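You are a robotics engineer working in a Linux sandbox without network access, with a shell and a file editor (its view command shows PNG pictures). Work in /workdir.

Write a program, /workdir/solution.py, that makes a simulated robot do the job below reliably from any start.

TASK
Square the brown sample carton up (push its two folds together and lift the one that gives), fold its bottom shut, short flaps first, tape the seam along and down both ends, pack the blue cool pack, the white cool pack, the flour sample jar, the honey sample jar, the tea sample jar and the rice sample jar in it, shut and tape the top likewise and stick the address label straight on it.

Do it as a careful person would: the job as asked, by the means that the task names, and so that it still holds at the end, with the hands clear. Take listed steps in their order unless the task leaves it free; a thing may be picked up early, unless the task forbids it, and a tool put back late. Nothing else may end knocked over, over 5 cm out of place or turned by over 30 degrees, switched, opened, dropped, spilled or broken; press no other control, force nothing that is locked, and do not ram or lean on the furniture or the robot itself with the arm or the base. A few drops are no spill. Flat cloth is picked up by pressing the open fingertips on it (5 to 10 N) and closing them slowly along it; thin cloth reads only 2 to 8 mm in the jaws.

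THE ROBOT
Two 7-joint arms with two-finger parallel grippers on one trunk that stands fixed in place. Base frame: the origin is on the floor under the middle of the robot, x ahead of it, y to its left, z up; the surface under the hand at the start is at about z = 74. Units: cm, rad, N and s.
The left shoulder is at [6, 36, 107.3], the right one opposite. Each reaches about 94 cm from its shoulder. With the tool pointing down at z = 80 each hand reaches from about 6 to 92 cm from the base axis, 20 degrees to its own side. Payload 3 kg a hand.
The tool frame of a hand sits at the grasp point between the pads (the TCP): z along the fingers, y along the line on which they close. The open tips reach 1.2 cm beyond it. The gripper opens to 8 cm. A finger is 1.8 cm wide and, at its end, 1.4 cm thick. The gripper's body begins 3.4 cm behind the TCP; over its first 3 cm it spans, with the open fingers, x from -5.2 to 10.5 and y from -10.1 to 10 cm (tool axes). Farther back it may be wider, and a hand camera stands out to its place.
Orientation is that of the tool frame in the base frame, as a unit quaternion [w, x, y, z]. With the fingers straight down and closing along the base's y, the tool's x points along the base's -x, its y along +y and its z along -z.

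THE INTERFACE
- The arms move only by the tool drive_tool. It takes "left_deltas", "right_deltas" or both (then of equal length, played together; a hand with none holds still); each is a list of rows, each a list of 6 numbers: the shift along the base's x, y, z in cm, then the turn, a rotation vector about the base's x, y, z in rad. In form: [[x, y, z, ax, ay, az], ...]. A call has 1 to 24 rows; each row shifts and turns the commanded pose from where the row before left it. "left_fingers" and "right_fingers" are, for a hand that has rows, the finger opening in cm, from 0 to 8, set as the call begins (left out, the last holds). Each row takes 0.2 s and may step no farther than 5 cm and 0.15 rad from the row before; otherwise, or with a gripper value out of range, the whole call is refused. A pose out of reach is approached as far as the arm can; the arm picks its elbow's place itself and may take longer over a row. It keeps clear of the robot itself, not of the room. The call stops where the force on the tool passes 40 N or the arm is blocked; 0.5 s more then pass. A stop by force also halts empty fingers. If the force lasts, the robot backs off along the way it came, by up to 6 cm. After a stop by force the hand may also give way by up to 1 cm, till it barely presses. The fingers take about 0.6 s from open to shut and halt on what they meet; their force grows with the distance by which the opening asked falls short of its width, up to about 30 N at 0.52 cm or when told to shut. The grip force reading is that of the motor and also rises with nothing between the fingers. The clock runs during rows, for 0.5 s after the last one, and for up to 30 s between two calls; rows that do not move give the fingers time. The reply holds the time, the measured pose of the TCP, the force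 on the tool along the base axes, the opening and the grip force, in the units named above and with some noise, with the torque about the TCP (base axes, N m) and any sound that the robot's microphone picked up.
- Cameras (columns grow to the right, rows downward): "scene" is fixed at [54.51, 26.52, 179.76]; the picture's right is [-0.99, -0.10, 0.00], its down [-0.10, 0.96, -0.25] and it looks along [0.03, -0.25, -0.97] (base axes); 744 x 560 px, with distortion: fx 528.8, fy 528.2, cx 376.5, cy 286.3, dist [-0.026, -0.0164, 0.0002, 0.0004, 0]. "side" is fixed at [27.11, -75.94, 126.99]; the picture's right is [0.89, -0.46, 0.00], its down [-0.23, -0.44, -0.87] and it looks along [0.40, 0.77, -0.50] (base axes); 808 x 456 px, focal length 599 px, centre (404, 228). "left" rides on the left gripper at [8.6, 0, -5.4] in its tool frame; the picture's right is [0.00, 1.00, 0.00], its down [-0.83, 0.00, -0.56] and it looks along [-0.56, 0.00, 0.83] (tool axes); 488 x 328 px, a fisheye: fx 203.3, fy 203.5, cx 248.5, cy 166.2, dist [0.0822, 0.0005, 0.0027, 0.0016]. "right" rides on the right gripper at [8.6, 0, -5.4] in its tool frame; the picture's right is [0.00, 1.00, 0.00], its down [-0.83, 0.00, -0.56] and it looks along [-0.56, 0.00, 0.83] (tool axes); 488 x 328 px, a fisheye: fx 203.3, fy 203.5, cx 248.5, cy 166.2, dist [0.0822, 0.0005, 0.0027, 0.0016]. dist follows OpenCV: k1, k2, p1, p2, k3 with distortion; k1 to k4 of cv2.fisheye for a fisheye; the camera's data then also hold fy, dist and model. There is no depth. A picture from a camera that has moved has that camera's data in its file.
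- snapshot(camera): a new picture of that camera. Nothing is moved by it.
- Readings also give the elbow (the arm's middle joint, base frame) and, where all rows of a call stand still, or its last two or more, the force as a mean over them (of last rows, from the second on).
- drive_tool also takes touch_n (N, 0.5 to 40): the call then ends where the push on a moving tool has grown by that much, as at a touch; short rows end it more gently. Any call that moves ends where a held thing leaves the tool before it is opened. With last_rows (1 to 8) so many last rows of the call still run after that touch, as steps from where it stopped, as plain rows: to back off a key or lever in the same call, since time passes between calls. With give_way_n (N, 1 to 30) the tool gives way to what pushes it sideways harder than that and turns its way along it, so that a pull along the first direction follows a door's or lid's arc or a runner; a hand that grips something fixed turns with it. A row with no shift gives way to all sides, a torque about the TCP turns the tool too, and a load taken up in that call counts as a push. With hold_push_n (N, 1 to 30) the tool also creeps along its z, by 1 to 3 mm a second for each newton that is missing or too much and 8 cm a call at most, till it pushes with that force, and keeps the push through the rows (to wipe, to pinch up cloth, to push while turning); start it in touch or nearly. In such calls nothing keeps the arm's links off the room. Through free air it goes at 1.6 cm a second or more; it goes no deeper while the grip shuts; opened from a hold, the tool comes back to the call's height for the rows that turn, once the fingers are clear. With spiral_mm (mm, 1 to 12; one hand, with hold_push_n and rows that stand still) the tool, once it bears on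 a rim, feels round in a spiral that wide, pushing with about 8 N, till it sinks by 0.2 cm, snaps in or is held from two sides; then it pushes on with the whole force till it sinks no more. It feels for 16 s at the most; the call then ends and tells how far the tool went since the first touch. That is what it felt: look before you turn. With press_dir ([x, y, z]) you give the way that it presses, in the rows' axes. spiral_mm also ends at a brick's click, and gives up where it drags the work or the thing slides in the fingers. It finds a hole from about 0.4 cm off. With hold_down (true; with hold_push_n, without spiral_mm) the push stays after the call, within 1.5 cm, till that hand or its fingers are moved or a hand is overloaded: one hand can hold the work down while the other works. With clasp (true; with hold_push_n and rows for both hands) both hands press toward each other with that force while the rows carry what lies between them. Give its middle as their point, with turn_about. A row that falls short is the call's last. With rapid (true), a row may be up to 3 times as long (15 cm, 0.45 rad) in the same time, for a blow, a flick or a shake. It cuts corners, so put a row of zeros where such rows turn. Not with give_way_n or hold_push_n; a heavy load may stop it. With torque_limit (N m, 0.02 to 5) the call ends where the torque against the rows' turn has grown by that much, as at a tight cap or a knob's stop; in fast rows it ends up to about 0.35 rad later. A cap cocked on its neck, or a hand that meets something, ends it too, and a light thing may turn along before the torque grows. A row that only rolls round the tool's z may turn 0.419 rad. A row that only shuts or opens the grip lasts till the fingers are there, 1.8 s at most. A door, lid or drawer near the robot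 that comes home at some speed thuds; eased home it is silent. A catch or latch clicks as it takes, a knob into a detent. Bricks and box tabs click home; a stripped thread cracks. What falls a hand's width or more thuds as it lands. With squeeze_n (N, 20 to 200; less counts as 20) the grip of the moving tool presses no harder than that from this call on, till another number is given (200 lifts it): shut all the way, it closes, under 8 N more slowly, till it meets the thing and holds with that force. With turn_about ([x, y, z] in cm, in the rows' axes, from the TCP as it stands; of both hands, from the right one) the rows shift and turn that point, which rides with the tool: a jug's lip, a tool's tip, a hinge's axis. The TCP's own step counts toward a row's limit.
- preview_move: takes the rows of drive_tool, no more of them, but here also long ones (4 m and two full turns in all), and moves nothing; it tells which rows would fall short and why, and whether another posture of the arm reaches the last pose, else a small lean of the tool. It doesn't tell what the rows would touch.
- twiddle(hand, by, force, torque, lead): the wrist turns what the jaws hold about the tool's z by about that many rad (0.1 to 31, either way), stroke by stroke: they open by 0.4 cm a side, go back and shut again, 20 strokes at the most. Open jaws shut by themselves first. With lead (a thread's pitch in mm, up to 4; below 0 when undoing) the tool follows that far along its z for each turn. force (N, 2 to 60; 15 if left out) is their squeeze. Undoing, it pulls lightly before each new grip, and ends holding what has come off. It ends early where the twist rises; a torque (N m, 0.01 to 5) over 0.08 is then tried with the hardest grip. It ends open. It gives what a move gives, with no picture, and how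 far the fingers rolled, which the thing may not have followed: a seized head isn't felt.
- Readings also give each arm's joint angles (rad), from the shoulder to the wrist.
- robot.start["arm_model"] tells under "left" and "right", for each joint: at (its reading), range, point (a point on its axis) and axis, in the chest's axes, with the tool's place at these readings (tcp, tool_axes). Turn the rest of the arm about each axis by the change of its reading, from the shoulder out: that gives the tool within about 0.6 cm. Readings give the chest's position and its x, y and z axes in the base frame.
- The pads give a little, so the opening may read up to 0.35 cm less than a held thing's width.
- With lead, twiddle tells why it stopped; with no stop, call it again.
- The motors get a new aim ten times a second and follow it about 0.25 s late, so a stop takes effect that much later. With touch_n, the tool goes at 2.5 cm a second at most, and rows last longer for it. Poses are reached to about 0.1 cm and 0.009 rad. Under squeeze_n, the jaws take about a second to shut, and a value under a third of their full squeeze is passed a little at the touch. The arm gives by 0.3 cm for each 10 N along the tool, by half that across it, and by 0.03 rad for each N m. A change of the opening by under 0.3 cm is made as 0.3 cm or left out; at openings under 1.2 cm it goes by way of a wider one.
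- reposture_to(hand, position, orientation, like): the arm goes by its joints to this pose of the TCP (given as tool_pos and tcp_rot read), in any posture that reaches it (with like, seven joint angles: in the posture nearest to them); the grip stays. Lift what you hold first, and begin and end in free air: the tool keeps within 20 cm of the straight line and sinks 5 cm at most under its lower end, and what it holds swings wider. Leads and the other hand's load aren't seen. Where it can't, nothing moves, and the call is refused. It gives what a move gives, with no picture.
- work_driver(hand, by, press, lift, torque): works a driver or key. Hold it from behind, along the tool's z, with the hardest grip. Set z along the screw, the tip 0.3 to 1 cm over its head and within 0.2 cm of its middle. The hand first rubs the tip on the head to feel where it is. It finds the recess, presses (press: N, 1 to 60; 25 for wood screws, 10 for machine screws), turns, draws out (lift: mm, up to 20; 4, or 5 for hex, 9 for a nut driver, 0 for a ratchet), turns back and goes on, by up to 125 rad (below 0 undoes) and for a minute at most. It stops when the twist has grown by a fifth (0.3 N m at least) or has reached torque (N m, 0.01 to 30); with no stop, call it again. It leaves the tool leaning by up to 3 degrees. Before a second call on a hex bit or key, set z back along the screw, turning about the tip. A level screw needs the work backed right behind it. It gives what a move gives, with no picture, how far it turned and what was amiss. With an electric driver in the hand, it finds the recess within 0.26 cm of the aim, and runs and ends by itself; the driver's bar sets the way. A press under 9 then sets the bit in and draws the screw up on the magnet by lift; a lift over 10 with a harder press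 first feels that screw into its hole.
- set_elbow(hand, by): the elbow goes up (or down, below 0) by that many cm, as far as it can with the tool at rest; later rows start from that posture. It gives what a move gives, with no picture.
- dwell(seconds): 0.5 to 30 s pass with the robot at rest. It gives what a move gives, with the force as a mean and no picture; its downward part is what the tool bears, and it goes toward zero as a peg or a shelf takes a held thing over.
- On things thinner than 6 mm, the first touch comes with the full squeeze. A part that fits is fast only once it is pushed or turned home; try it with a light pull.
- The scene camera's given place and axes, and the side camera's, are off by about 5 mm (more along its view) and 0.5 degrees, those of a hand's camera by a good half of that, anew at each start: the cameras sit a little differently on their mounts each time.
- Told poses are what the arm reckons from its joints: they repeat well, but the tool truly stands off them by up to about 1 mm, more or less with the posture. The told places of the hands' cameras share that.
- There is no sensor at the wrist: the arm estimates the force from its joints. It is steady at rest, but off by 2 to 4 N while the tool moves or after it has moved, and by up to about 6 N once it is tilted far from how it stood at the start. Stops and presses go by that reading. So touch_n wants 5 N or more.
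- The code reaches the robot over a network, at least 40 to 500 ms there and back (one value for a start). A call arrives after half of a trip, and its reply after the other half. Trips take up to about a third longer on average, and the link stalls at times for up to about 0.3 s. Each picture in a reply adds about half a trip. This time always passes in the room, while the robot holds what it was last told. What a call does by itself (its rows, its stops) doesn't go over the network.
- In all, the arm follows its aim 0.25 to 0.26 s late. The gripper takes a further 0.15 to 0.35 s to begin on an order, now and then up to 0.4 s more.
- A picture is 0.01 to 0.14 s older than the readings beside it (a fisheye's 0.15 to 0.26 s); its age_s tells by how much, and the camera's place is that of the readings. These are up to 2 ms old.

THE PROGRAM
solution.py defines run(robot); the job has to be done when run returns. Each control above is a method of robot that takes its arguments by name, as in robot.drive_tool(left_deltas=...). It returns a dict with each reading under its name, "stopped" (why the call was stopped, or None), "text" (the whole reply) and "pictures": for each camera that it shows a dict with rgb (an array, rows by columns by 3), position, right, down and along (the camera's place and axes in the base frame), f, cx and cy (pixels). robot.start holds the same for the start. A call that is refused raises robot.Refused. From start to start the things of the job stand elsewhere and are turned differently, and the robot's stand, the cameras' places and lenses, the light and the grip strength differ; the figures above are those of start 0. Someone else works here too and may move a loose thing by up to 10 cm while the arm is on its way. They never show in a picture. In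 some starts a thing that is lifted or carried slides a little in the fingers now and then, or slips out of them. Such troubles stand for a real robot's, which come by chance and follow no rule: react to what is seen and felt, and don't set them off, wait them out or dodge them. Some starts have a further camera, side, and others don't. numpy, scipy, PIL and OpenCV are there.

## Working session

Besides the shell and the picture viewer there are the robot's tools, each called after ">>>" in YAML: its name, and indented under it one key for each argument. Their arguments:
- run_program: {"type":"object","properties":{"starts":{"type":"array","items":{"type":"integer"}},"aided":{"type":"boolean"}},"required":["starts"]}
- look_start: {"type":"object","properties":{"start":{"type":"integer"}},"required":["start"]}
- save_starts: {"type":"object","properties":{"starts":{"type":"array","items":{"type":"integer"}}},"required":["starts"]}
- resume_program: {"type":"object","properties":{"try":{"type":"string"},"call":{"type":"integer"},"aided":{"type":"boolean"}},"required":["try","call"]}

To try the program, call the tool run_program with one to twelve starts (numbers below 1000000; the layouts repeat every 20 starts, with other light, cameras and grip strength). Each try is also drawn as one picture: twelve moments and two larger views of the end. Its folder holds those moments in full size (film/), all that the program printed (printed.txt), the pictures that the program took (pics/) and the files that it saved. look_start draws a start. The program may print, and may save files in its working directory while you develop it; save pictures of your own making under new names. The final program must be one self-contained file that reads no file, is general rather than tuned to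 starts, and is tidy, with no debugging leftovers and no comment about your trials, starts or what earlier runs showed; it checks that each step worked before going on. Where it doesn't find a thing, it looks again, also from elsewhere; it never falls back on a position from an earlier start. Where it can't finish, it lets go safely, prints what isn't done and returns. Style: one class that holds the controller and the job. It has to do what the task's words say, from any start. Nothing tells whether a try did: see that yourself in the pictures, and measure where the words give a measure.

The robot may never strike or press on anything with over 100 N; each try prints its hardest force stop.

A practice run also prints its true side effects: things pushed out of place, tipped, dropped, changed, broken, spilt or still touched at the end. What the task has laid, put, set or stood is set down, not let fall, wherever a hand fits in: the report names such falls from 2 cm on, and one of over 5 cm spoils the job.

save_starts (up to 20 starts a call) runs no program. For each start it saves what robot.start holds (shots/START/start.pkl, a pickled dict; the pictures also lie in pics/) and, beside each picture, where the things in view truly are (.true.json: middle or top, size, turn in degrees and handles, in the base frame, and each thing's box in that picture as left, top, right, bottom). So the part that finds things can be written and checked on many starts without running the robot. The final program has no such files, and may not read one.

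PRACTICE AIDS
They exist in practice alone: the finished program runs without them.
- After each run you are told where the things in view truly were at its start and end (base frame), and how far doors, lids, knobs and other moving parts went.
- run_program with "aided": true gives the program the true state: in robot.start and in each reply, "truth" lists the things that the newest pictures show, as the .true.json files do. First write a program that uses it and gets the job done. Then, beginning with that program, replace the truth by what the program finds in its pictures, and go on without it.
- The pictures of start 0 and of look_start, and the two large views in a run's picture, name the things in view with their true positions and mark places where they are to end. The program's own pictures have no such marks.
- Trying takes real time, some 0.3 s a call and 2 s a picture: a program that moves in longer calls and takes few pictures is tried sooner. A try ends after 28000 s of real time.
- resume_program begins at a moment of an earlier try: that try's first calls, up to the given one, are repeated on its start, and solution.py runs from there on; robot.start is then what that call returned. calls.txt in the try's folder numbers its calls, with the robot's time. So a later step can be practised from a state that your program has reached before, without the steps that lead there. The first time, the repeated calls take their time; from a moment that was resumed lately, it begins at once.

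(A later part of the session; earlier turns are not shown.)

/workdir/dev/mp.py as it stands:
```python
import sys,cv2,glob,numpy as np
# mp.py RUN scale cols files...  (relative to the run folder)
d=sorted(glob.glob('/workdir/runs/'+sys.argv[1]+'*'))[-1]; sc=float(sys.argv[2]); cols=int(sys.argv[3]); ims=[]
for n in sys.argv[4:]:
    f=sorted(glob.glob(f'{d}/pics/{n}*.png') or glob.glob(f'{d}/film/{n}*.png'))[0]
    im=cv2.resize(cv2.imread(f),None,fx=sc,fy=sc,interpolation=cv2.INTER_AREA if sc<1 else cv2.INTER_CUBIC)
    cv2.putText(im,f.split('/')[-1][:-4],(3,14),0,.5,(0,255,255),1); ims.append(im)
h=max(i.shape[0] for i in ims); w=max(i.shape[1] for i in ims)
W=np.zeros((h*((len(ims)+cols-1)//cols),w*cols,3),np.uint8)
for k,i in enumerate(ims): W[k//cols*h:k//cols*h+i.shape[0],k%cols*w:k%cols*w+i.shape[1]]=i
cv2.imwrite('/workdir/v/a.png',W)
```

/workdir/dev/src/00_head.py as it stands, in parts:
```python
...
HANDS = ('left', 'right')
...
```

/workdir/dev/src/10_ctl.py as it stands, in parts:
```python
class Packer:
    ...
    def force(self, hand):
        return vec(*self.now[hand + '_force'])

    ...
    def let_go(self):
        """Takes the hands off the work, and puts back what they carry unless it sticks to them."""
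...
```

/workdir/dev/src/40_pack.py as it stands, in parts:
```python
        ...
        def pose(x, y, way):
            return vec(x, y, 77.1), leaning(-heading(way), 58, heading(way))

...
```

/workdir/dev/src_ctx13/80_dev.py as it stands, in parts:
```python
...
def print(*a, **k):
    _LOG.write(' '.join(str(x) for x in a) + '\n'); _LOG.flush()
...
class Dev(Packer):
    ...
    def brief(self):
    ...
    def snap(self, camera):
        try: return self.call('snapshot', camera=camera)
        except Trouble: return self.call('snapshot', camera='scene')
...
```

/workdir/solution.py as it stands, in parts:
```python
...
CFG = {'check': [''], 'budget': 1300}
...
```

>>> run_program:
  starts: [175,178,179,1]
  aided: true

```text
start 175: the program ran to its end; ended at 411 s after 220 calls; force stops 0; side effects: none; picture: runs/077_start175/film.png
truly, at the start (base frame, cm): brown sample carton middle [59.0, -7.8, 74.2], turned -66.0 degrees; blue cool pack middle [56.3, 13.4, 75.2], turned 92.0 degrees; brown sample carton inside top [54.9, -9.6, 82.8], turned -66.0 degrees; white cool pack middle [76.9, 39.1, 75.2], turned 73.0 degrees; flour sample jar middle [61.5, 34.0, 76.0], turned -92.0 degrees; honey sample jar middle [52.6, 30.7, 76.0], turned -69.0 degrees; tea sample jar middle [53.1, 42.2, 76.0], turned 6.0 degrees; rice sample jar middle [61.4, 26.5, 76.0], turned -107.0 degrees; address label middle [73.7, 20.3, 81.5], turned -68.0 degrees; brown sample carton left wall middle [57.6, -4.6, 74.9], turned to 2.0 degrees (shut 90.0, open 0.0); brown sample carton left bottom flap middle [49.4, -8.3, 74.9], turned to 0.0 degrees (shut 90.0, open 0.0); brown sample carton left top flap middle [65.7, -0.9, 74.9], turned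 to 0.0 degrees (shut 90.0, open 0.0); brown sample carton front bottom flap middle [50.5, -11.7, 74.2], turned to 0.0 degrees (shut 90.0, open 0.0); brown sample carton front top flap middle [67.5, -3.9, 74.2], turned to 0.0 degrees (shut 90.0, open 0.0); brown sample carton back wall middle [66.0, -23.2, 75.2], turned to 178.0 degrees (shut 90.0, open 0.0); brown sample carton back bottom flap middle [57.5, -27.1, 75.2], turned to 0.0 degrees (shut 90.0, open 0.0)
truly, at the end (base frame, cm): brown sample carton middle [55.2, -11.8, 87.6], turned -160.0 degrees; blue cool pack middle [56.3, 13.4, 75.2], turned 92.0 degrees; brown sample carton inside top [58.2, -19.9, 92.1], turned -160.0 degrees; white cool pack middle [76.9, 39.1, 75.2], turned 73.0 degrees; flour sample jar middle [61.5, 34.0, 76.0], turned -92.0 degrees; honey sample jar middle [52.6, 30.7, 76.0], turned -69.0 degrees; tea sample jar middle [53.1, 42.2, 76.0], turned 6.0 degrees; rice sample jar middle [61.4, 26.5, 76.0], turned -107.0 degrees; address label middle [73.7, 20.3, 81.5], turned -68.0 degrees; brown sample carton right bottom flap middle [50.6, -22.8, 92.3], turned to 89.9 degrees (shut 90.0, open 0.0); brown sample carton back bottom flap middle [59.3, -24.2, 92.7], turned to 90.1 degrees (shut 90.0, open 0.0); brown sample carton back wall middle [60.8, -28.2, 87.6], turned to 91.4 degrees (shut 90.0, open 0.0); brown sample carton right wall middle [46.6, -24.2, 87.6], turned to 88.6 degrees (shut 90.0, open 0.0); brown sample carton front bottom flap middle [56.7, -15.9, 92.7], turned to 90.2 degrees (shut 90.0, open 0.0); brown sample carton right top flap middle [46.6, -24.2, 78.7], turned to -0.0 degrees (shut 90.0, open 0.0); brown sample carton left bottom flap middle [65.3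, -17.2, 92.3], turned to 89.9 degrees (shut 90.0, open 0.0)
truly, parts that move: brown sample carton left wall turns from 90 (shut) to 0 (open) degrees: 2 at the start, 2 to 133.6 on the way, 88.6 at the end; brown sample carton left bottom flap turns from 90 (shut) to 0 (open) degrees: 0 at the start, 0 to 144.7 on the way, 89.9 at the end; brown sample carton left top flap turns from 90 (shut) to 0 (open) degrees: 0 at the start, 0 to 0 on the way, -0 at the end; brown sample carton front bottom flap turns from 90 (shut) to 0 (open) degrees: 0 at the start, 0 to 90.3 on the way, 90.2 at the end; brown sample carton front top flap turns from 90 (shut) to 0 (open) degrees: 0 at the start, -0.1 to 1.1 on the way, 0.4 at the end; brown sample carton back wall turns from 90 (shut) to 0 (open) degrees: 178 at the start, 46.4 to 178 on the way, 91.4 at the end; brown sample carton back bottom flap turns from 90 (shut) to 0 (open) degrees: 0 at the start, -0.1 to 90.3 on the way, 90.1 at the end; brown sample carton right bottom flap turns from 90 (shut) to 0 (open) degrees: -0 at the start, -0 to 146 on the way, 89.9 at the end

start 178: the program ran to its end; ended at 189 s after 107 calls; force stops 0; side effects: none; picture: runs/077_start178/film.png
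truly, at the start (base frame, cm): brown sample carton middle [54.0, 1.5, 74.2], turned -90.0 degrees; blue cool pack middle [55.8, 45.3, 75.2], turned 100.0 degrees; brown sample carton inside top [49.5, 1.5, 82.8], turned -90.0 degrees; white cool pack middle [66.5, 38.8, 75.2], turned -70.0 degrees; flour sample jar middle [40.4, 43.5, 76.0], turned 132.0 degrees; honey sample jar middle [41.1, 29.5, 76.0], turned -165.0 degrees; tea sample jar middle [51.6, 30.5, 76.0], turned 155.0 degrees; rice sample jar middle [40.8, 17.5, 76.0], turned -67.0 degrees; address label middle [67.0, 26.5, 81.5], turned -90.0 degrees; brown sample carton left wall middle [54.0, 5.0, 74.9], turned to 2.0 degrees (shut 90.0, open 0.0); brown sample carton left top flap middle [63.0, 5.0, 74.9], turned to 0.0 degrees (shut 90.0, open 0.0); brown sample carton front top flap middle [63.4, 1.5, 74.2], turned to 0.0 degrees (shut 90.0, open 0.0); brown sample carton back wall middle [54.0, -15.5, 75.2], turned to 178.0 degrees (shut 90.0, open 0.0); brown sample carton left bottom flap middle [45.0, 5.0, 74.9], turned to 0.0 degrees (shut 90.0, open 0.0); brown sample carton back top flap middle [63.4, -15.5, 75.2], turned to 0.0 degrees (shut 90.0, open 0.0); brown sample carton front bottom flap middle [44.6, 1.5, 74.2], turned to 0.0 degrees (shut 90.0, open 0.0)
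truly, at the end (base frame, cm): brown sample carton middle [45.2, -20.1, 87.6], turned -90.0 degrees; blue cool pack middle [55.8, 45.3, 75.2], turned 100.0 degrees; brown sample carton inside top [53.9, -20.1, 92.1], turned -90.0 degrees; white cool pack middle [66.5, 38.8, 75.2], turned -70.0 degrees; flour sample jar middle [40.4, 43.5, 76.0], turned 132.0 degrees; honey sample jar middle [41.1, 29.5, 76.0], turned -165.0 degrees; tea sample jar middle [51.6, 30.5, 76.0], turned 155.0 degrees; rice sample jar middle [40.8, 17.5, 76.0], turned -67.0 degrees; address label middle [67.0, 26.5, 81.5], turned -90.0 degrees; brown sample carton right bottom flap middle [54.0, -32.3, 96.6], turned to 0.0 degrees (shut 90.0, open 0.0); brown sample carton left bottom flap middle [53.9, -7.9, 96.6], turned to 0.0 degrees (shut 90.0, open 0.0); brown sample carton back bottom flap middle [62.6, -20.0, 97.0], turned to 0.0 degrees (shut 90.0, open 0.0); brown sample carton right wall middle [54.0, -32.3, 87.6], turned to 90.1 degrees (shut 90.0, open 0.0); brown sample carton left wall middle [53.9, -7.9, 87.6], turned to 90.1 degrees (shut 90.0, open 0.0); brown sample carton front bottom flap middle [45.3, -20.1, 97.0], turned to 0.0 degrees (shut 90.0, open 0.0); brown sample carton back wall middle [62.6, -20.0, 87.6], turned to 89.9 degrees (shut 90.0, open 0.0)
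truly, parts that move: brown sample carton left wall turns from 90 (shut) to 0 (open) degrees: 2 at the start, 2 to 134.4 on the way, 90.1 at the end; brown sample carton left top flap turns from 90 (shut) to 0 (open) degrees: 0 at the start, 0 to 0 on the way, 0 at the end; brown sample carton front top flap turns from 90 (shut) to 0 (open) degrees: 0 at the start, 0 to 0 on the way, 0 at the end; brown sample carton back wall turns from 90 (shut) to 0 (open) degrees: 178 at the start, 45.6 to 178 on the way, 89.9 at the end; brown sample carton left bottom flap turns from 90 (shut) to 0 (open) degrees: 0 at the start, 0 to 0 on the way, 0 at the end; brown sample carton back top flap turns from 90 (shut) to 0 (open) degrees: 0 at the start, 0 to 0.1 on the way, 0.1 at the end; brown sample carton front bottom flap turns from 90 (shut) to 0 (open) degrees: 0 at the start, 0 to 0 on the way, 0 at the end; brown sample carton right bottom flap turns from 90 (shut) to 0 (open) degrees: -0 at the start, -0 to -0 on the way, 0 at the end

start 179: the program ran to its end; ended at 727 s after 336 calls; force stops 0; side effects: none; picture: runs/077_start179/film.png
truly, at the start (base frame, cm): brown sample carton middle [49.0, -8.5, 74.2], turned -90.0 degrees; blue cool pack middle [52.8, 35.9, 75.2], turned -93.0 degrees; brown sample carton inside top [44.5, -8.5, 82.8], turned -90.0 degrees; white cool pack middle [49.7, 12.4, 75.2], turned 172.0 degrees; flour sample jar middle [67.0, 6.4, 76.0], turned 86.0 degrees; honey sample jar middle [36.9, 12.4, 76.0], turned 59.0 degrees; tea sample jar middle [59.8, 26.7, 76.0], turned 168.0 degrees; rice sample jar middle [40.3, 35.6, 76.0], turned -32.0 degrees; address label middle [62.0, 16.5, 81.5],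 turned -90.0 degrees; brown sample carton front top flap middle [58.4, -8.5, 74.2], turned to 0.0 degrees (shut 90.0, open 0.0); brown sample carton left top flap middle [58.0, -5.0, 74.9], turned to 0.0 degrees (shut 90.0, open 0.0); brown sample carton left wall middle [49.0, -5.0, 74.9], turned to 2.0 degrees (shut 90.0, open 0.0); brown sample carton back top flap middle [58.4, -25.5, 75.2], turned to 0.0 degrees (shut 90.0, open 0.0); brown sample carton back wall middle [49.0, -25.5, 75.2], turned to 178.0 degrees (shut 90.0, open 0.0); brown sample carton right top flap middle [58.0, -29.0, 74.5], turned to -0.0 degrees (shut 90.0, open 0.0); brown sample carton right wall middle [49.0, -29.0, 74.5], turned to 2.0 degrees (shut 90.0, open 0.0)
truly, at the end (base frame, cm): brown sample carton middle [45.3, -20.3, 79.3], turned 90.0 degrees; blue cool pack middle [57.6, -10.9, 75.9], turned -92.0 degrees; brown sample carton inside top [54.0, -20.3, 74.8], turned 90.0 degrees; white cool pack middle [57.0, -29.4, 75.9], turned -89.0 degrees; flour sample jar middle [67.0, 6.4, 76.0], turned 86.0 degrees; honey sample jar middle [36.9, 12.4, 76.0], turned 59.0 degrees; tea sample jar middle [59.8, 26.7, 76.0], turned 168.0 degrees; rice sample jar middle [40.3, 35.6, 76.0], turned -32.0 degrees; address label middle [62.0, 16.5, 81.5], turned -90.0 degrees; brown sample carton front top flap middle [45.3, -20.3, 88.7], turned to 0.4 degrees (shut 90.0, open 0.0); brown sample carton back top flap middle [62.7, -20.0, 88.6], turned to -0.6 degrees (shut 90.0, open 0.0); brown sample carton right top flap middle [53.9, -8.0, 88.2], turned to 0.0 degrees (shut 90.0, open 0.0); brown sample carton left top flap middle [54.0, -32.5, 88.2], turned to -1.5 degrees (shut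 90.0, open 0.0); brown sample carton right wall middle [53.9, -8.0, 79.3], turned to 89.2 degrees (shut 90.0, open 0.0); brown sample carton left wall middle [54.0, -32.4, 79.3], turned to 89.2 degrees (shut 90.0, open 0.0); brown sample carton back wall middle [62.7, -20.0, 79.2], turned to 90.8 degrees (shut 90.0, open 0.0)
truly, parts that move: brown sample carton front top flap turns from 90 (shut) to 0 (open) degrees: 0 at the start, 0 to 1.7 on the way, 0.4 at the end; brown sample carton left top flap turns from 90 (shut) to 0 (open) degrees: 0 at the start, -1.5 to 0.1 on the way, -1.5 at the end; brown sample carton left wall turns from 90 (shut) to 0 (open) degrees: 2 at the start, 2 to 134.9 on the way, 89.2 at the end; brown sample carton back top flap turns from 90 (shut) to 0 (open) degrees: 0 at the start, -0.6 to 1.3 on the way, -0.6 at the end; brown sample carton back wall turns from 90 (shut) to 0 (open) degrees: 178 at the start, 45.1 to 178 on the way, 90.8 at the end; brown sample carton right top flap turns from 90 (shut) to 0 (open) degrees: -0 at the start, -0 to -0 on the way, 0 at the end; brown sample carton right wall turns from 90 (shut) to 0 (open) degrees: 2 at the start, 2 to 134.9 on the way, 89.2 at the end; brown sample carton right bottom flap turns from 90 (shut) to 0 (open) degrees: -0 at the start, -0 to 146.3 on the way, 89.8 at the end

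start 1: the program ran to its end; ended at 124 s after 67 calls; force stops 1, the hardest at 40 N; side effects: none; picture: runs/077_start1/film.png
truly, at the start (base frame, cm): brown sample carton middle [51.8, -9.5, 74.2], turned -62.0 degrees; blue cool pack middle [36.6, 25.6, 75.2], turned -78.0 degrees; brown sample carton inside top [47.9, -11.6, 82.8], turned -62.0 degrees; white cool pack middle [62.6, 28.0, 75.2], turned 106.0 degrees; flour sample jar middle [38.1, 9.5, 76.0], turned -96.0 degrees; honey sample jar middle [49.8, 10.3, 76.0], turned -83.0 degrees; tea sample jar middle [47.4, 18.5, 76.0], turned 71.0 degrees; rice sample jar middle [49.5, 37.9, 76.0], turned 170.0 degrees; address label middle [63.0, 12.1, 81.5], turned -98.0 degrees; brown sample carton left wall middle [50.2, -6.4, 74.9], turned to 2.0 degrees (shut 90.0, open 0.0); brown sample carton left bottom flap middle [42.2, -10.7, 74.9], turned to 0.0 degrees (shut 90.0, open 0.0); brown sample carton front bottom flap middle [43.6, -14.0, 74.2], turned to 0.0 degrees (shut 90.0, open 0.0); brown sample carton left top flap middle [58.1, -2.1, 74.9], turned to 0.0 degrees (shut 90.0, open 0.0); brown sample carton front top flap middle [60.1, -5.1, 74.2], turned to 0.0 degrees (shut 90.0, open 0.0); brown sample carton back wall middle [59.9, -24.5, 75.2], turned to 178.0 degrees (shut 90.0, open 0.0); brown sample carton back bottom flap middle [51.6, -28.9, 75.2], turned to 0.0 degrees (shut 90.0, open 0.0)
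truly, at the end (base frame, cm): brown sample carton middle [51.8, -9.5, 74.2], turned -62.0 degrees; blue cool pack middle [36.6, 25.6, 75.2], turned -78.0 degrees; brown sample carton inside top [47.9, -11.6, 82.8], turned -62.0 degrees; white cool pack middle [62.6, 28.0, 75.2], turned 106.0 degrees; flour sample jar middle [38.1, 9.5, 76.0], turned -96.0 degrees; honey sample jar middle [49.8, 10.3, 76.0], turned -83.0 degrees; tea sample jar middle [47.4, 18.5, 76.0], turned 71.0 degrees; rice sample jar middle [53.5, 34.4, 76.0], turned 170.0 degrees; address label middle [63.0, 12.1, 81.5], turned -98.0 degrees; red tape gun middle [57.5, -55.9, 76.9], turned 19.0 degrees; brown sample carton right bottom flap middle [53.6, -31.8, 74.5], turned to -0.0 degrees (shut 90.0, open 0.0); brown sample carton back bottom flap middle [51.6, -28.9, 75.2], turned to 0.0 degrees (shut 90.0, open 0.0); label feeder middle [65.6, 11.7, 77.7], turned -98.0 degrees; brown sample carton back wall middle [59.9, -24.5, 75.2], turned to 178.0 degrees (shut 90.0, open 0.0)
truly, parts that move: brown sample carton left wall turns from 90 (shut) to 0 (open) degrees: 2 at the start, 2 to 2 on the way, 2 at the end; brown sample carton left bottom flap turns from 90 (shut) to 0 (open) degrees: 0 at the start, 0 to 0 on the way, 0 at the end; brown sample carton front bottom flap turns from 90 (shut) to 0 (open) degrees: 0 at the start, 0 to 0 on the way, 0 at the end; brown sample carton left top flap turns from 90 (shut) to 0 (open) degrees: 0 at the start, 0 to 0 on the way, 0 at the end; brown sample carton front top flap turns from 90 (shut) to 0 (open) degrees: 0 at the start, 0 to 0 on the way, 0 at the end; brown sample carton back wall turns from 90 (shut) to 0 (open) degrees: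 178 at the start, 178 to 178 on the way, 178 at the end; brown sample carton back bottom flap turns from 90 (shut) to 0 (open) degrees: 0 at the start, 0 to 0 on the way, 0 at the end; brown sample carton right bottom flap turns from 90 (shut) to 0 (open) degrees: -0 at the start, -0 to -0 on the way, -0 at the end
```

```bash
cd /workdir/dev; echo 175; ./lq 077_start175 tape 130 | cut -c1-130 | head -48; echo 179; ./lq 077_start179 blue 130 | head -36; echo 1; ./lq 077_start1/ park 170 2>/dev/null | head -3; sed -n '/== park/,$p' /workdir/runs/077_start1/log.txt | cut -c1-170 | tail -56
```

```text
175
== tape at call 130 qL [0.6 0.  0.1 2.3 1.  0.4 0.2] qR [-0.2  0.3 -0.1  1.7  0.6  1.5 -0.7]
131 R[63.8,-36.5,110.0] F[0,-1,1] w8.0 fb=50 kb=50 lb=88 lw=89 rb=89
132 L[51.7,-3.2,104.3] F[-1,-2,1] w8.0 R[48.0,-48.0,110.1] F[1,0,0] w8.0 fb=50 kb=50 lb=88 lw=89 rb=89
133 L[51.7,-3.2,104.3] F[0,-2,1] w8.0 R[64.1,-63.4,106.0] F[0,1,2] w8.0 fb=50 kb=50 lb=88 lw=89 rb=89
134 R[64.1,-63.4,100.0] F[0,0,1] w8.0 fb=50 kb=50 lb=88 lw=89 rb=89
   note spot tape gun 0.56 [ 68.1 -63.4 359.7] None err [ 0.2 -0.2 -0.3] 
136 R[60.7,-66.2,81.9] F[0,0,0] w6.0 fb=50 kb=50 lb=88 lw=89 rb=89
137 R[60.6,-66.2,76.8] F[0,1,0] w6.0 fb=50 kb=50 lb=88 lw=89 rb=89
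138 R[60.6,-66.2,76.8] F[0,0,2] w2.2g43 G[-3.8,1.8,-0.0]t0 fb=50 kb=50 lb=88 lw=89 rb=89
140 R[60.7,-66.2,79.8] F[0,0,-4] w2.2g43 G[-3.8,1.8,-0.0]t0 fb=50 kb=50 lb=88 lw=89 rb=89
141 R[52.9,-53.0,87.0] F[-2,-2,-5] w2.2g43 G[-3.8,1.6,0.0]t90 fb=50 kb=50 lb=88 rb=89
142 L[50.2,-22.6,101.2] F[-3,0,0] w6.0 G[-3.8,1.7,-0.0]t90 fb=50 kb=50 lb=88 rb=89
143 L[50.2,-22.7,94.7] F[-2,0,9] w6.0 G[-3.8,1.7,0.0]t90 fb=85 kb=85
144 L[50.2,-22.7,94.6] F[-2,0,10] w6.0 G[-3.8,1.7,-0.0]t90 fb=86 kb=86
145 L[50.2,-22.7,94.4] F[-2,1,10] w5.9 G[-3.8,1.7,-0.0]t90 fb=88 kb=88
146 L[50.2,-22.7,94.2] F[-3,1,11] w5.9 G[-3.8,1.7,-0.0]t90
147 L[50.2,-22.7,94.2] F[-3,1,12] w5.9 G[-3.8,1.7,-0.0]t90
148 L[50.2,-22.7,94.2] F[-3,2,16] w5.9 G[-3.8,1.7,-0.0]t90
149 L[50.2,-22.7,94.2] F[-3,2,16] w5.9 G[-3.8,1.7,-0.0]t90
150 L[50.2,-22.7,94.2] F[-3,0,17] w5.9 G[-3.8,1.7,-0.0]t90
151 L[50.2,-22.8,94.2] F[-3,0,18] w5.9 G[-3.8,1.7,-0.0]t90
152 R[74.9,-13.9,115.0] F[-2,-3,-4] w2.2g42 G[-3.8,1.7,0.0]t90
   note gauge [ 0.01 -0.6   0.18] -0.11
154 R[74.5,-14.0,106.5] F[-2,-2,-4] w2.2g43 G[-3.8,1.7,-0.1]t90
155 R[73.4,-14.4,106.5] F[-2,-2,-4] w2.2g44 G[-3.9,1.7,-0.0]t90
156 R[73.2,-14.4,106.5] F[-2,-2,-4] w2.2g43 G[-3.8,1.7,-0.0]t90
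157 R[73.0,-14.6,106.5] F[-1,-1,-4] w2.2g44 G[-3.8,1.7,0.0]t90
158 R[72.8,-14.6,106.5] F[-3,-2,-5] w2.2g43 G[-3.9,1.7,0.0]t90
159 R[72.7,-14.7,106.4] F[-1,-2,-5] w2.2g43 G[-3.8,1.7,-0.0]t90
160 R[72.5,-14.7,106.5] F[0,-1,-5] w2.2g43 G[-3.9,1.7,-0.0]t90
161 R[72.4,-14.7,106.5] F[2,0,-4] w2.2g43 G[-3.8,1.7,-0.0]t90
162 R[72.2,-14.8,106.5] F[2,-1,-3] w2.2g43 G[-3.9,1.8,-0.1]t90 | ~rip
   note roll -4.5 1.2 1 3.5
163 R[72.0,-14.9,108.3] F[1,-1,-5] w2.2g44 G[-3.8,1.7,0.0]t90 | ~rip
   note roll -2.7 0.0 1 3.3
164 R[72.0,-15.0,110.0] F[3,-1,-4] w2.2g43 G[-3.8,1.7,-0.0]t90 | ~rip
   note roll -1 0.0 1 4.9
165 R[71.7,-15.0,112.8] F[-2,-2,-4] w2.2g43 G[-3.8,1.8,-0.0]t90
   note gauge [-0.   -0.29 -0.01] -0.13
167 R[70.6,-15.5,112.7] F[-3,-1,-4] w2.2g43 G[-3.8,1.8,-0.0]t90
168 R[70.5,-15.5,112.5] F[-1,-2,-4] w2.2g42 G[-3.9,1.7,-0.0]t90
169 R[70.5,-15.4,112.3] F[-1,-2,-4] w2.2g43 G[-3.8,1.7,-0.0]t90
170 R[70.6,-15.5,112.2] F[-1,-1,2] w2.2g43 G[-3.8,1.7,0.0]t90 | ~rip
   note roll 1.5 0.4 1 5.4
171 R[64.6,-17.6,112.1] F[0,-1,7] w2.2g42 G[-3.9,1.7,0.0]t90 | ~rip,rip
172 L[50.0,-22.6,95.1] F[-2,1,0] w6.0 G[-3.9,1.7,0.0]t90
173 L[55.1,-12.7,94.6] F[-2,-1,0] w8.0 G[-3.9,1.7,-0.0]t90 lw=89
174 L[55.1,-12.7,94.3] F[-3,-1,1] w8.0 G[-3.9,1.7,-0.0]t90 lw=89
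179
== blue at call 266 qL [ 0.9  0.5  0.1  1.3 -0.   1.3 -2.2] qR [-0.3 -0.4 -0.   2.4  0.   1.1 -0.3]
267 L[51.7,35.7,106.0] F[1,2,1] w8.0 R[48.0,-48.0,110.0] F[0,-1,0] w8.0
268 L[51.7,35.6,95.0] F[-1,1,0] w8.0
   note spot white pack 0.51 [49.9 11.3 83.7] None err [ 0.2 -1.1  1.7] BAD
   note spot flour jar 0 None None
   note spot honey jar 0.73 [37.1 12.3 20. ] None err [ 0.2 -0.1  0. ] 
   note spot tea jar 0.79 [60.  26.7 58.3] None err [0.2 0.  0. ] 
   note spot rice jar 0.68 [40.4 35.6 47.7] None err [ 0.1 -0.   0. ] 
   note spot blue pack 0.85 [52.7 35.9 -3.6] None err [-0.1 -0.  -0.6] 
   note grasp 1.59 [51.85 35.94 76.1 ] 176.36 7.4
270 L[51.8,35.9,81.6] F[0,2,0] w7.4
271 L[51.8,35.9,76.1] F[-1,0,1] w7.4
272 L[51.8,35.9,76.1] F[-1,0,1] w5.0g40
273 L[51.8,35.9,79.0] F[0,1,-2] w5.0g40
274 L[53.9,6.1,87.0] F[1,2,0] w5.0g40
275 L[54.0,6.1,87.0] F[0,0,-1] w5.0g40 R[48.0,-48.0,110.0] F[0,-1,0] w8.0
276 L[55.7,-19.9,100.0] F[0,1,0] w5.0g40
277 L[55.7,-19.9,100.0] F[0,0,-1] w5.0g40
278 L[56.4,-19.9,84.0] F[0,0,0] w5.0g39
279 L[56.4,-17.4,77.7] F[-1,1,-1] w5.0g40
280 L[56.4,-17.4,77.2] F[-2,1,-2] w5.0g40
   MOVED blue pack [52.8 35.9 75.2] -> [ 57.4 -17.2  75.8] yaw -90.0 tilt 6
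281 L[56.4,-17.4,77.2] F[-2,1,-1] w6.1
282 L[56.4,-17.3,81.4] F[0,1,-1] w6.1
283 L[56.4,-21.6,81.4] F[-1,2,1] w0.0g21
   MOVED blue pack [ 57.4 -17.2  75.8] -> [ 57.4 -14.7  75.9] yaw -91.0 tilt 0
284 L[56.4,-18.6,77.2] F[0,0,-1] w0.0g21
   note shove False
   MOVED blue pack [ 57.4 -14.7  75.9] -> [ 57.6 -10.6  75.9] yaw -92.0 tilt 0
285 L[56.4,-18.6,77.2] F[-1,0,-1] w8.0
286 L[56.3,-19.8,77.3] F[0,1,1] w6.5
287 L[56.4,-19.8,81.9] F[0,0,0] w6.5
288 L[55.7,-19.9,99.9] F[0,-1,1] w6.5
289 L[55.7,-19.9,105.9] F[1,0,0] w6.5
290 L[49.5,-20.0,108.0] F[0,2,1] w6.5 R[48.0,-48.0,110.0] F[-1,-2,-2] w8.0
291 L[49.4,-20.0,108.0] F[1,2,1] w8.0
1
[35] 72s park L[49.7,37.8,95.0] F[0,0,-1] w7.9 C[51.8,-9.5,74.2]y-62t0
   note spot blue cool pack 0.77 [36.9 25.8 12.8] None err [0.3 0.2 0.8] 
   note spot white cool pack 0 None None
   note spot flour sample jar 0.7 [38.   9.6 32. ] None err [-0.1  0.1  0. ] 
   note spot honey sample jar 0.62 [49.7 10.3 30.4] None err [-0.1  0.   0. ] 
   note spot tea sample jar 0.64 [47.3 18.6 31.3] None err [-0.1  0.1  0. ] 
   note spot rice sample jar 0.68 [53.5 34.4 29.5] None err [0. 0. 0.] 
   note grasp 1.5978824855421956 [53.51 34.42 77.8 ] -1.9057630120241043 7.4
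[37] 74s park L[49.7,37.9,106.0] F[-2,-1,0] w7.9 C[51.8,-9.5,74.2]y-62t0
[38] 75s park L[53.5,34.4,106.1] F[-1,1,-1] w7.9 R[48.0,-48.0,110.0] F[1,-1,1] w8.0 C[51.8,-9.5,74.2]y-62t0
[39] 76s park L[53.5,34.4,95.0] F[-2,-1,-2] w7.9 C[51.8,-9.5,74.2]y-62t0
   note spot blue cool pack 0.84 [37.  25.9 12.3] None err [0.4 0.3 0.3] 
   note spot white cool pack 0.59 [62.8 27.7 16.2] None err [ 0.2 -0.3  0.2] 
   note spot flour sample jar 0.7 [38.   9.7 52.5] None err [-0.1  0.2  0. ] 
   note spot honey sample jar 0.71 [49.7 10.4 57.4] None err [-0.1  0.1  0. ] 
   note spot tea sample jar 0.65 [47.4 18.6 58.1] None err [-0.   0.1  0. ] 
   note spot rice sample jar 0.78 [53.5 34.4 13. ] None err [ 0. -0.  0.] 
   note grasp 1.5978484615670074 [53.5  34.39 77.8 ] -1.9363845896934404 7.4
[41] 78s park L[53.5,34.4,83.3] F[-2,-1,1] w7.3 C[51.8,-9.5,74.2]y-62t0 lw=2
[42] 81s park L[53.5,34.4,77.7] F[0,-2,0] w7.3 C[51.8,-9.5,74.2]y-62t0 lw=2
[43] 83s park L[53.5,34.4,77.7] F[0,-2,0] w4.5g26 C[51.8,-9.5,74.2]y-62t0 lw=2
[44] 84s park L[53.5,34.4,80.7] F[0,0,-1] w4.5g26 C[51.8,-9.5,74.2]y-62t0 lw=2
[45] 85s park L[53.5,34.4,80.7] F[0,0,-1] w4.5g27 C[51.8,-9.5,74.2]y-62t0 lw=2
[46] 87s park L[53.5,34.4,77.7] F[0,0,-1] w4.5g25 C[51.8,-9.5,74.2]y-62t0 lw=2
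[47] 89s park L[53.5,34.4,77.7] F[0,0,0] w7.5 C[51.8,-9.5,74.2]y-62t0 lw=2
[48] 91s park L[53.5,34.4,97.6] F[0,1,-1] w7.5 C[51.8,-9.5,74.2]y-62t0
[49] 92s park L[53.5,34.4,109.9] F[0,-1,1] w7.5 C[51.8,-9.5,74.2]y-62t0
[50] 98s park L[48.1,28.0,109.9] F[-2,0,0] w7.5 R[48.0,-48.0,110.0] F[1,0,0] w8.0 C[51.8,-9.5,74.2]y-62t0
[51] 100s park L[58.7,27.8,106.1] F[-2,0,-1] w7.5 R[48.0,-48.0,110.0] F[0,-1,0] w8.0 C[51.8,-9.5,74.2]y-62t0
[52] 102s park L[58.9,27.7,103.9] F[-2,0,0] w8.0 C[51.8,-9.5,74.2]y-62t0
   note spot white cool pack 0.76 [62.8 27.7 15.6] None err [ 0.2 -0.3 -0.4] 
[54] 103s park L[58.9,27.7,105.9] F[-2,-1,0] w8.0 C[51.8,-9.5,74.2]y-62t0
[55] 106s park L[62.9,27.8,106.0] F[0,-1,0] w8.0 !q7:1.91 R[48.0,-48.0,110.0] F[2,-2,-1] w8.0 C[51.8,-9.5,74.2]y-62t0
[56] 109s park L[62.8,27.7,79.3] F[0,-2,0] w1.5 !q7:2.08 C[51.8,-9.5,74.2]y-62t0 lw=2 | stopped in row 9 (left hand): the force on the tool passed its limit at 40 N (the 
Mishap: stopped in row 9 (left hand): the force on the tool passed its limit at 40 N (the readings are from after the stop); the commanded pose is now the measured one
[57] 111s park L[62.8,27.6,79.3] F[0,-2,0] w1.5 !q7:2.08 R[48.0,-48.0,110.0] F[1,-1,1] w8.0 C[51.8,-9.5,74.2]y-62t0 lw=2
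[58] 113s park R[48.0,-48.0,110.0] F[1,-1,0] w8.0 C[51.8,-9.5,74.2]y-62t0 lw=2
[59] 114s park R[47.9,-48.0,113.0] F[2,-1,-1] w8.0 C[51.8,-9.5,74.2]y-62t0 lw=2
[60] 115s park L[62.8,27.6,79.3] F[0,-2,0] w2.5 !q7:2.08 C[51.8,-9.5,74.2]y-62t0 lw=2
[61] 116s park L[62.8,26.8,82.1] F[-2,-1,-2] w2.5 !q7:2.02 C[51.8,-9.5,74.2]y-62t0 lw=2
[62] 117s park R[48.0,-48.0,113.0] F[1,-1,0] w8.0 C[51.8,-9.5,74.2]y-62t0 lw=2
[63] 119s park L[62.7,26.9,106.0] F[-1,-2,-2] w2.5 !q7:1.91 C[51.8,-9.5,74.2]y-62t0
[64] 120s park L[62.8,26.9,110.0] F[0,0,-2] w2.5 !q7:1.89 R[48.0,-48.0,113.0] F[1,0,0] w8.0 C[51.8,-9.5,74.2]y-62t0
[65] 121s park L[62.7,26.8,110.0] F[0,-1,0] w2.5 !q7:1.89 R[48.1,-48.0,110.0] F[0,-1,0] w8.0 C[51.8,-9.5,74.2]y-62t0
[66] 124s park L[48.0,27.9,110.0] F[0,-1,0] w2.5 R[48.0,-48.0,110.0] F[1,-1,0] w8.0 C[51.8,-9.5,74.2]y-62t0
Traceback (most recent call last):
  File "solution.py", line 1742, in run
    self.attempt(step)
    ~~~~~~~~~~~~^^^^^^
  File "solution.py", line 1595, in attempt
    return step(*args)
  File "solution.py", line 1766, in wall_test
    self.middle = self.work_place; del self.places['flat carton']
                                       ~~~~~~~~~~~^^^^^^^^^^^^^^^
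KeyError: 'flat carton'
```

```bash
cd /workdir/dev; ./lq 077_start178 square 150 | head -38;  python3 mp.py 076_start178 .8 3 093_right 097_right 150_right 201_right 03_144 04_227
```

```text
== square at call 36 qL [ 0.2 -0.4  0.   2.4  0.   1.1  0.2] qR [-0.5  0.1  0.   2.1  0.   0.9 -0.5]
37 R[55.3,-63.2,106.0] F[3,-1,-1] w8.0 lw=2
38 L[48.0,28.0,110.0] F[0,2,1] w8.0 R[49.5,-7.3,112.0] F[1,-1,-2] w8.0 lw=2
39 R[49.6,-7.4,112.0] F[2,-2,-2] w8.0 lw=2
   note spot flat carton 0.65 [53.8 -7.2 -0. ] None err [-0.2 -0.2 -0. ] 
   note fold 1.42 [0. 0. 0.]
41 L[53.7,16.4,78.1] F[2,0,1] w4.0 R[53.8,-26.1,78.8] F[1,-1,0] w8.0 lw=2
42 L[53.7,16.5,75.4] F[0,1,1] w4.0 R[53.8,-26.1,76.6] F[3,-2,0] w8.0 lw=2
43 L[53.7,15.1,75.5] F[0,2,1] w4.0 R[53.8,-24.7,76.6] F[3,-2,-1] w8.0 lw=2
44 L[53.8,15.0,75.5] F[1,2,1] w4.0 R[53.8,-24.6,76.6] F[2,-2,1] w8.0 lw=2
45 L[53.8,14.9,75.5] F[1,2,0] w4.0 R[53.8,-24.5,76.6] F[2,0,0] w8.0 lw=2
46 L[53.7,14.8,75.4] F[2,2,0] w4.0 R[53.8,-24.4,76.6] F[3,-2,1] w8.0 lw=2
47 L[53.8,14.7,75.4] F[2,2,0] w4.0 R[53.8,-24.3,76.6] F[3,-1,2] w8.0 lw=2
48 L[53.8,14.6,75.4] F[2,0,1] w4.0 R[53.8,-24.2,76.6] F[1,0,1] w8.0 lw=2
49 L[53.8,14.4,75.4] F[2,1,0] w4.0 R[53.8,-24.2,76.6] F[0,1,1] w8.0 lw=2
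50 L[53.8,14.4,75.4] F[2,1,0] w4.0 R[53.8,-24.0,76.6] F[-1,-2,1] w8.0 lw=2
51 L[53.8,14.3,75.4] F[0,1,0] w4.0 R[53.8,-23.9,76.6] F[0,-1,0] w8.0 lw=2
52 L[53.8,14.3,75.4] F[2,4,2] w4.0 R[53.8,-23.9,76.6] F[1,-2,1] w8.0 lw=2
53 L[53.8,14.3,75.4] F[2,6,2] w4.0 R[53.8,-23.9,76.6] F[2,-5,0] w8.0 lw=2
54 L[53.8,14.3,75.4] F[2,8,1] w4.0 R[53.8,-23.9,76.6] F[2,-7,0] w8.0 lw=2
55 L[53.8,14.2,75.4] F[2,7,1] w4.0 R[53.8,-23.7,79.6] F[2,-8,-1] w8.0 lw=2
56 L[53.8,14.4,75.4] F[2,10,2] w4.0 R[53.8,-23.6,79.6] F[1,-9,0] w8.0 lw=3
57 L[53.8,14.4,75.4] F[2,10,1] w4.0 R[53.9,-23.5,79.6] F[3,-10,1] w8.0 lw=7
58 L[53.8,14.4,75.4] F[2,11,2] w4.0 R[53.9,-23.4,79.6] F[1,-11,0] w8.0 lw=12
59 L[53.8,14.5,75.4] F[1,13,1] w4.0 R[53.9,-23.2,79.6] F[2,-12,0] w8.0 lw=12
60 L[53.8,14.6,75.4] F[1,14,2] w4.0 R[53.9,-23.2,79.6] F[3,-15,0] w8.0 lw=12
61 L[53.8,14.7,75.4] F[1,17,2] w4.0 R[53.9,-23.0,79.7] F[2,-18,2] w8.0 lw=13
62 L[53.9,-12.4,76.6] F[1,4,-1] w4.0 R[53.9,-43.0,91.7] F[3,-3,2] w8.0 lw=57
63 L[54.0,-12.2,76.2] F[-2,4,1] w4.0 R[54.0,-36.9,94.1] F[1,-3,1] w8.0 lw=76
64 L[53.9,-12.1,75.9] F[0,6,1] w4.0 R[54.0,-36.3,93.2] F[1,-6,2] w8.0 lw=81
65 R[53.9,-36.4,92.8] F[3,-5,1] w8.0 lw=82
66 R[54.0,-36.4,92.8] F[0,-4,9] w8.0 lw=82
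67 R[54.0,-36.4,92.7] F[-1,-5,16] w8.0 lw=81
68 R[54.0,-36.4,92.7] F[-1,-5,17] w8.0 lw=81
69 R[54.1,-36.4,92.7] F[-2,-5,19] w8.0 lw=81
70 R[54.1,-36.5,92.7] F[-3,-5,22] w8.0 lw=81
71 L[53.9,-11.2,75.8] F[0,2,0] w4.0 lw=81
72 L[53.9,4.8,100.7] F[1,1,1] w4.0
```

View /workdir/v/a.png

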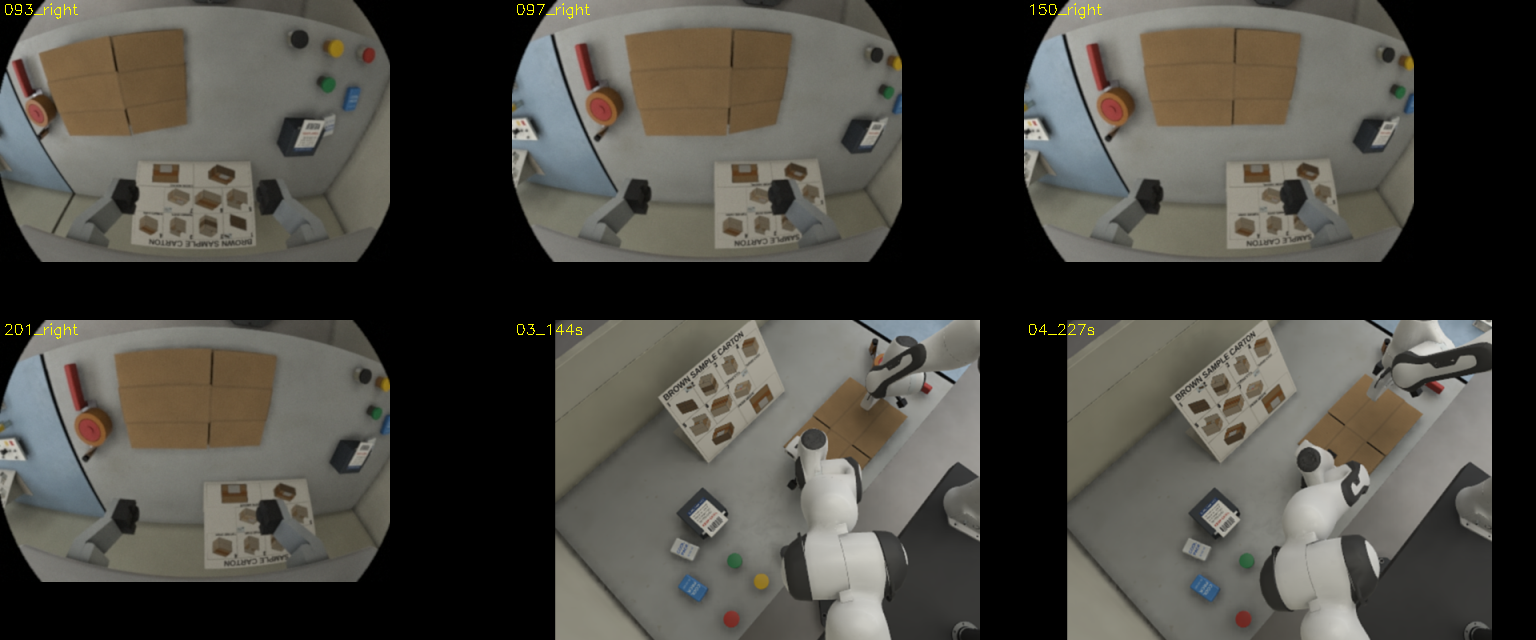

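```bash
cd /workdir/dev; sed -n '/== park/,$p' /workdir/runs/077_start1/log.txt | cut -c1-110 | head -22; grep -n dwell /workdir/runs/076_start175/calls.txt | head -4;  sed -n '140,158p' /workdir/runs/076_start175/calls.txt | tr '\n' ';';  sed -n '292,302p' /workdir/runs/076_start179/calls.txt | tr '\n' ';'; cat > x14.py <<'E'

_Dev = Dev
class Dev(_Dev):
    def attempt(self, step, *args):
        if not getattr(self, 'begun', False):
            self.begun = True
            self.held = {}
            print('START', self.brief(), [(h, self.pose(h)[0].round(1), self.force(h).round(0)) for h in HANDS])
            self.snap('side'); self.snap('scene')
            exec(CFG.get('pre', ''))
            self.let_go()
        return super().attempt(step, *args)
E
sed -i "s/for k in ('until',)/for k in ('until', 'pre')/" b; ./b notruth budget=400 from=077_start178:square until=stand x=x14.py
```

```text
== park at call 19 qL [ 0.2 -0.4  0.   2.4  0.   1.1  0.2] qR [-0.3 -0.4  0.   2.4  0.   1.1 -0.3]
[20] 39s park L[45.9,38.0,106.0] F[2,0,0] w8.0 R[48.0,-47.9,110.0] F[2,0,0] w8.0 C[51.8,-9.5,74.2]y-62t0
[21] 40s park L[45.9,38.0,104.0] F[0,-1,-1] w8.0 C[51.8,-9.5,74.2]y-62t0
   note spot rice sample jar 0.72 [49.8 37.8 23.2] None err [ 0.3 -0.1  0. ] 
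[23] 42s park L[45.8,38.0,106.0] F[-1,1,-1] w8.0 C[51.8,-9.5,74.2]y-62t0
[24] 45s park L[49.7,37.9,106.0] F[-1,-1,1] w8.0 R[48.0,-48.0,110.0] F[1,0,0] w8.0 C[51.8,-9.5,74.2]y-62t0
[25] 47s park L[49.8,37.9,84.0] F[0,-2,-1] w6.4 !q7:2.06 C[51.8,-9.5,74.2]y-62t0
   MOVED rice sample jar [49.5 37.9 76. ] -> [53.5 34.4 76. ] yaw 170.0 tilt 0
[26] 50s park L[49.8,37.9,77.6] F[-1,-2,0] w6.4 !q7:2.03 C[51.8,-9.5,74.2]y-62t0
[27] 52s park L[49.8,37.9,77.6] F[0,-2,0] w0.0g20 !q7:2.03 C[51.8,-9.5,74.2]y-62t0
[28] 56s park L[49.8,49.9,77.6] F[-1,-1,-2] w0.0g20 C[51.8,-9.5,74.2]y-62t0
[29] 58s park L[49.8,49.9,77.6] F[-1,-1,-2] w6.4 C[51.8,-9.5,74.2]y-62t0
[30] 60s park L[49.8,49.8,110.0] F[-1,-1,0] w6.4 elb0.5 C[51.8,-9.5,74.2]y-62t0 | the left forearm leant on so
[31] 62s park L[49.7,41.4,110.1] F[-1,0,0] w6.4 elb0.9 C[51.8,-9.5,74.2]y-62t0
[32] 65s park L[48.0,28.0,110.0] F[-1,-1,-1] w6.4 elb1.4 R[48.0,-48.0,110.0] F[1,0,0] w8.0 C[51.8,-9.5,74.2]y-
== placed rice sample jar {'name': 'rice sample jar', 'centre': [53.5, 34.4, 76.0], 'size': [4.7, 4.7, 4.1], '
[34] 70s park L[49.7,37.9,106.0] F[0,0,-1] w6.4 R[48.0,-48.0,110.0] F[2,-2,0] w8.0 C[51.8,-9.5,74.2]y-62t0
[35] 72s park L[49.7,37.8,95.0] F[0,0,-1] w7.9 C[51.8,-9.5,74.2]y-62t0
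   note spot blue cool pack 0.77 [36.9 25.8 12.8] None err [0.3 0.2 0.8] 
   note spot white cool pack 0 None None
   note spot flour sample jar 0.7 [38.   9.6 32. ] None err [-0.1  0.1  0. ] 
   note spot honey sample jar 0.62 [49.7 10.3 30.4] None err [-0.1  0.   0. ] 
87:87 146.1 s dwell
119:119 226.0 s dwell
131:131 258.3 s dwell
155:155 300.4 s dwell
140 273.9 s drive_tool;141 274.0 s snapshot;142 275.3 s drive_tool;143 280.8 s drive_tool;144 283.2 s drive_tool;145 285.8 s drive_tool;146 286.8 s drive_tool;147 287.8 s drive_tool;148 288.8 s drive_tool;149 289.8 s drive_tool;150 290.8 s drive_tool;151 291.8 s drive_tool;152 292.8 s drive_tool;153 293.7 s drive_tool;154 297.8 s drive_tool;155 300.4 s dwell;156 302.2 s drive_tool;157 303.1 s drive_tool;158 304.5 s drive_tool;292 615.2 s snapshot;293 620.6 s reposture_to;294 622.1 s drive_tool;295 622.4 s snapshot;296 628.1 s reposture_to;297 629.5 s reposture_to;298 631.0 s drive_tool;299 631.3 s snapshot;300 633.4 s reposture_to;301 634.5 s drive_tool;302 637.4 s dwell;resume 077_start178 call 36
```

>>> resume_program:
  try: "076_start178"
  call: 61
  aided: true

```text
start 178: the program ran to its end; ended at 245 s after 84 calls; force stops 1, the hardest at 40 N; side effects: none; picture: runs/078_start178/film.png
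truly, at the start (base frame, cm): brown sample carton middle [54.0, 1.5, 74.2], turned -90.0 degrees; blue cool pack middle [55.8, 45.3, 75.2], turned 100.0 degrees; brown sample carton inside top [49.5, 1.5, 82.8], turned -90.0 degrees; white cool pack middle [66.5, 38.8, 75.2], turned -70.0 degrees; flour sample jar middle [40.4, 43.5, 76.0], turned 132.0 degrees; honey sample jar middle [41.1, 29.5, 76.0], turned -165.0 degrees; tea sample jar middle [51.6, 30.5, 76.0], turned 155.0 degrees; rice sample jar middle [40.8, 17.5, 76.0], turned -67.0 degrees; address label middle [67.0, 26.5, 81.5], turned -90.0 degrees; brown sample carton left wall middle [54.0, 5.0, 74.9], turned to 2.0 degrees (shut 90.0, open 0.0); brown sample carton left top flap middle [63.0, 5.0, 74.9], turned to 0.0 degrees (shut 90.0, open 0.0); brown sample carton front top flap middle [63.4, 1.5, 74.2], turned to 0.0 degrees (shut 90.0, open 0.0); brown sample carton back wall middle [54.0, -15.5, 75.2], turned to 178.0 degrees (shut 90.0, open 0.0); brown sample carton left bottom flap middle [45.0, 5.0, 74.9], turned to 0.0 degrees (shut 90.0, open 0.0); brown sample carton back top flap middle [63.4, -15.5, 75.2], turned to 0.0 degrees (shut 90.0, open 0.0); brown sample carton front bottom flap middle [44.6, 1.5, 74.2], turned to 0.0 degrees (shut 90.0, open 0.0)
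truly, at the end (base frame, cm): brown sample carton middle [45.3, -19.9, 87.6], turned -90.0 degrees; blue cool pack middle [55.8, 45.3, 75.2], turned 100.0 degrees; brown sample carton inside top [54.0, -19.8, 92.1], turned -90.0 degrees; white cool pack middle [66.5, 38.8, 75.2], turned -70.0 degrees; flour sample jar middle [40.4, 43.5, 76.0], turned 132.0 degrees; honey sample jar middle [41.1, 29.5, 76.0], turned -165.0 degrees; tea sample jar middle [51.6, 30.5, 76.0], turned 155.0 degrees; rice sample jar middle [40.8, 17.5, 76.0], turned -67.0 degrees; address label middle [67.0, 26.5, 81.5], turned -90.0 degrees; brown sample carton right bottom flap middle [54.1, -32.1, 96.6], turned to -0.1 degrees (shut 90.0, open 0.0); brown sample carton left bottom flap middle [53.9, -7.8, 96.6], turned to 0.0 degrees (shut 90.0, open 0.0); brown sample carton back bottom flap middle [62.7, -20.0, 97.0], turned to 0.1 degrees (shut 90.0, open 0.0); brown sample carton right wall middle [54.1, -32.1, 87.6], turned to 89.1 degrees (shut 90.0, open 0.0); brown sample carton left wall middle [53.9, -7.8, 87.6], turned to 89.1 degrees (shut 90.0, open 0.0); brown sample carton front bottom flap middle [45.3, -19.9, 97.0], turned to 0.4 degrees (shut 90.0, open 0.0); brown sample carton back wall middle [62.7, -20.0, 87.6], turned to 90.9 degrees (shut 90.0, open 0.0)
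truly, parts that move: brown sample carton left wall turns from 90 (shut) to 0 (open) degrees: 2 at the start, 2 to 91.6 on the way, 89.1 at the end; brown sample carton left top flap turns from 90 (shut) to 0 (open) degrees: 0 at the start, 0 to 0 on the way, 0 at the end; brown sample carton front top flap turns from 90 (shut) to 0 (open) degrees: 0 at the start, 0 to 0 on the way, 0 at the end; brown sample carton back wall turns from 90 (shut) to 0 (open) degrees: 178 at the start, 46.4 to 178 on the way, 90.9 at the end; brown sample carton left bottom flap turns from 90 (shut) to 0 (open) degrees: 0 at the start, 0 to 0 on the way, 0 at the end; brown sample carton back top flap turns from 90 (shut) to 0 (open) degrees: 0 at the start, 0 to 0.1 on the way, 0.1 at the end; brown sample carton front bottom flap turns from 90 (shut) to 0 (open) degrees: 0 at the start, 0 to 0.4 on the way, 0.4 at the end; brown sample carton right bottom flap turns from 90 (shut) to 0 (open) degrees: -0 at the start, -0.1 to -0 on the way, -0.1 at the end
```

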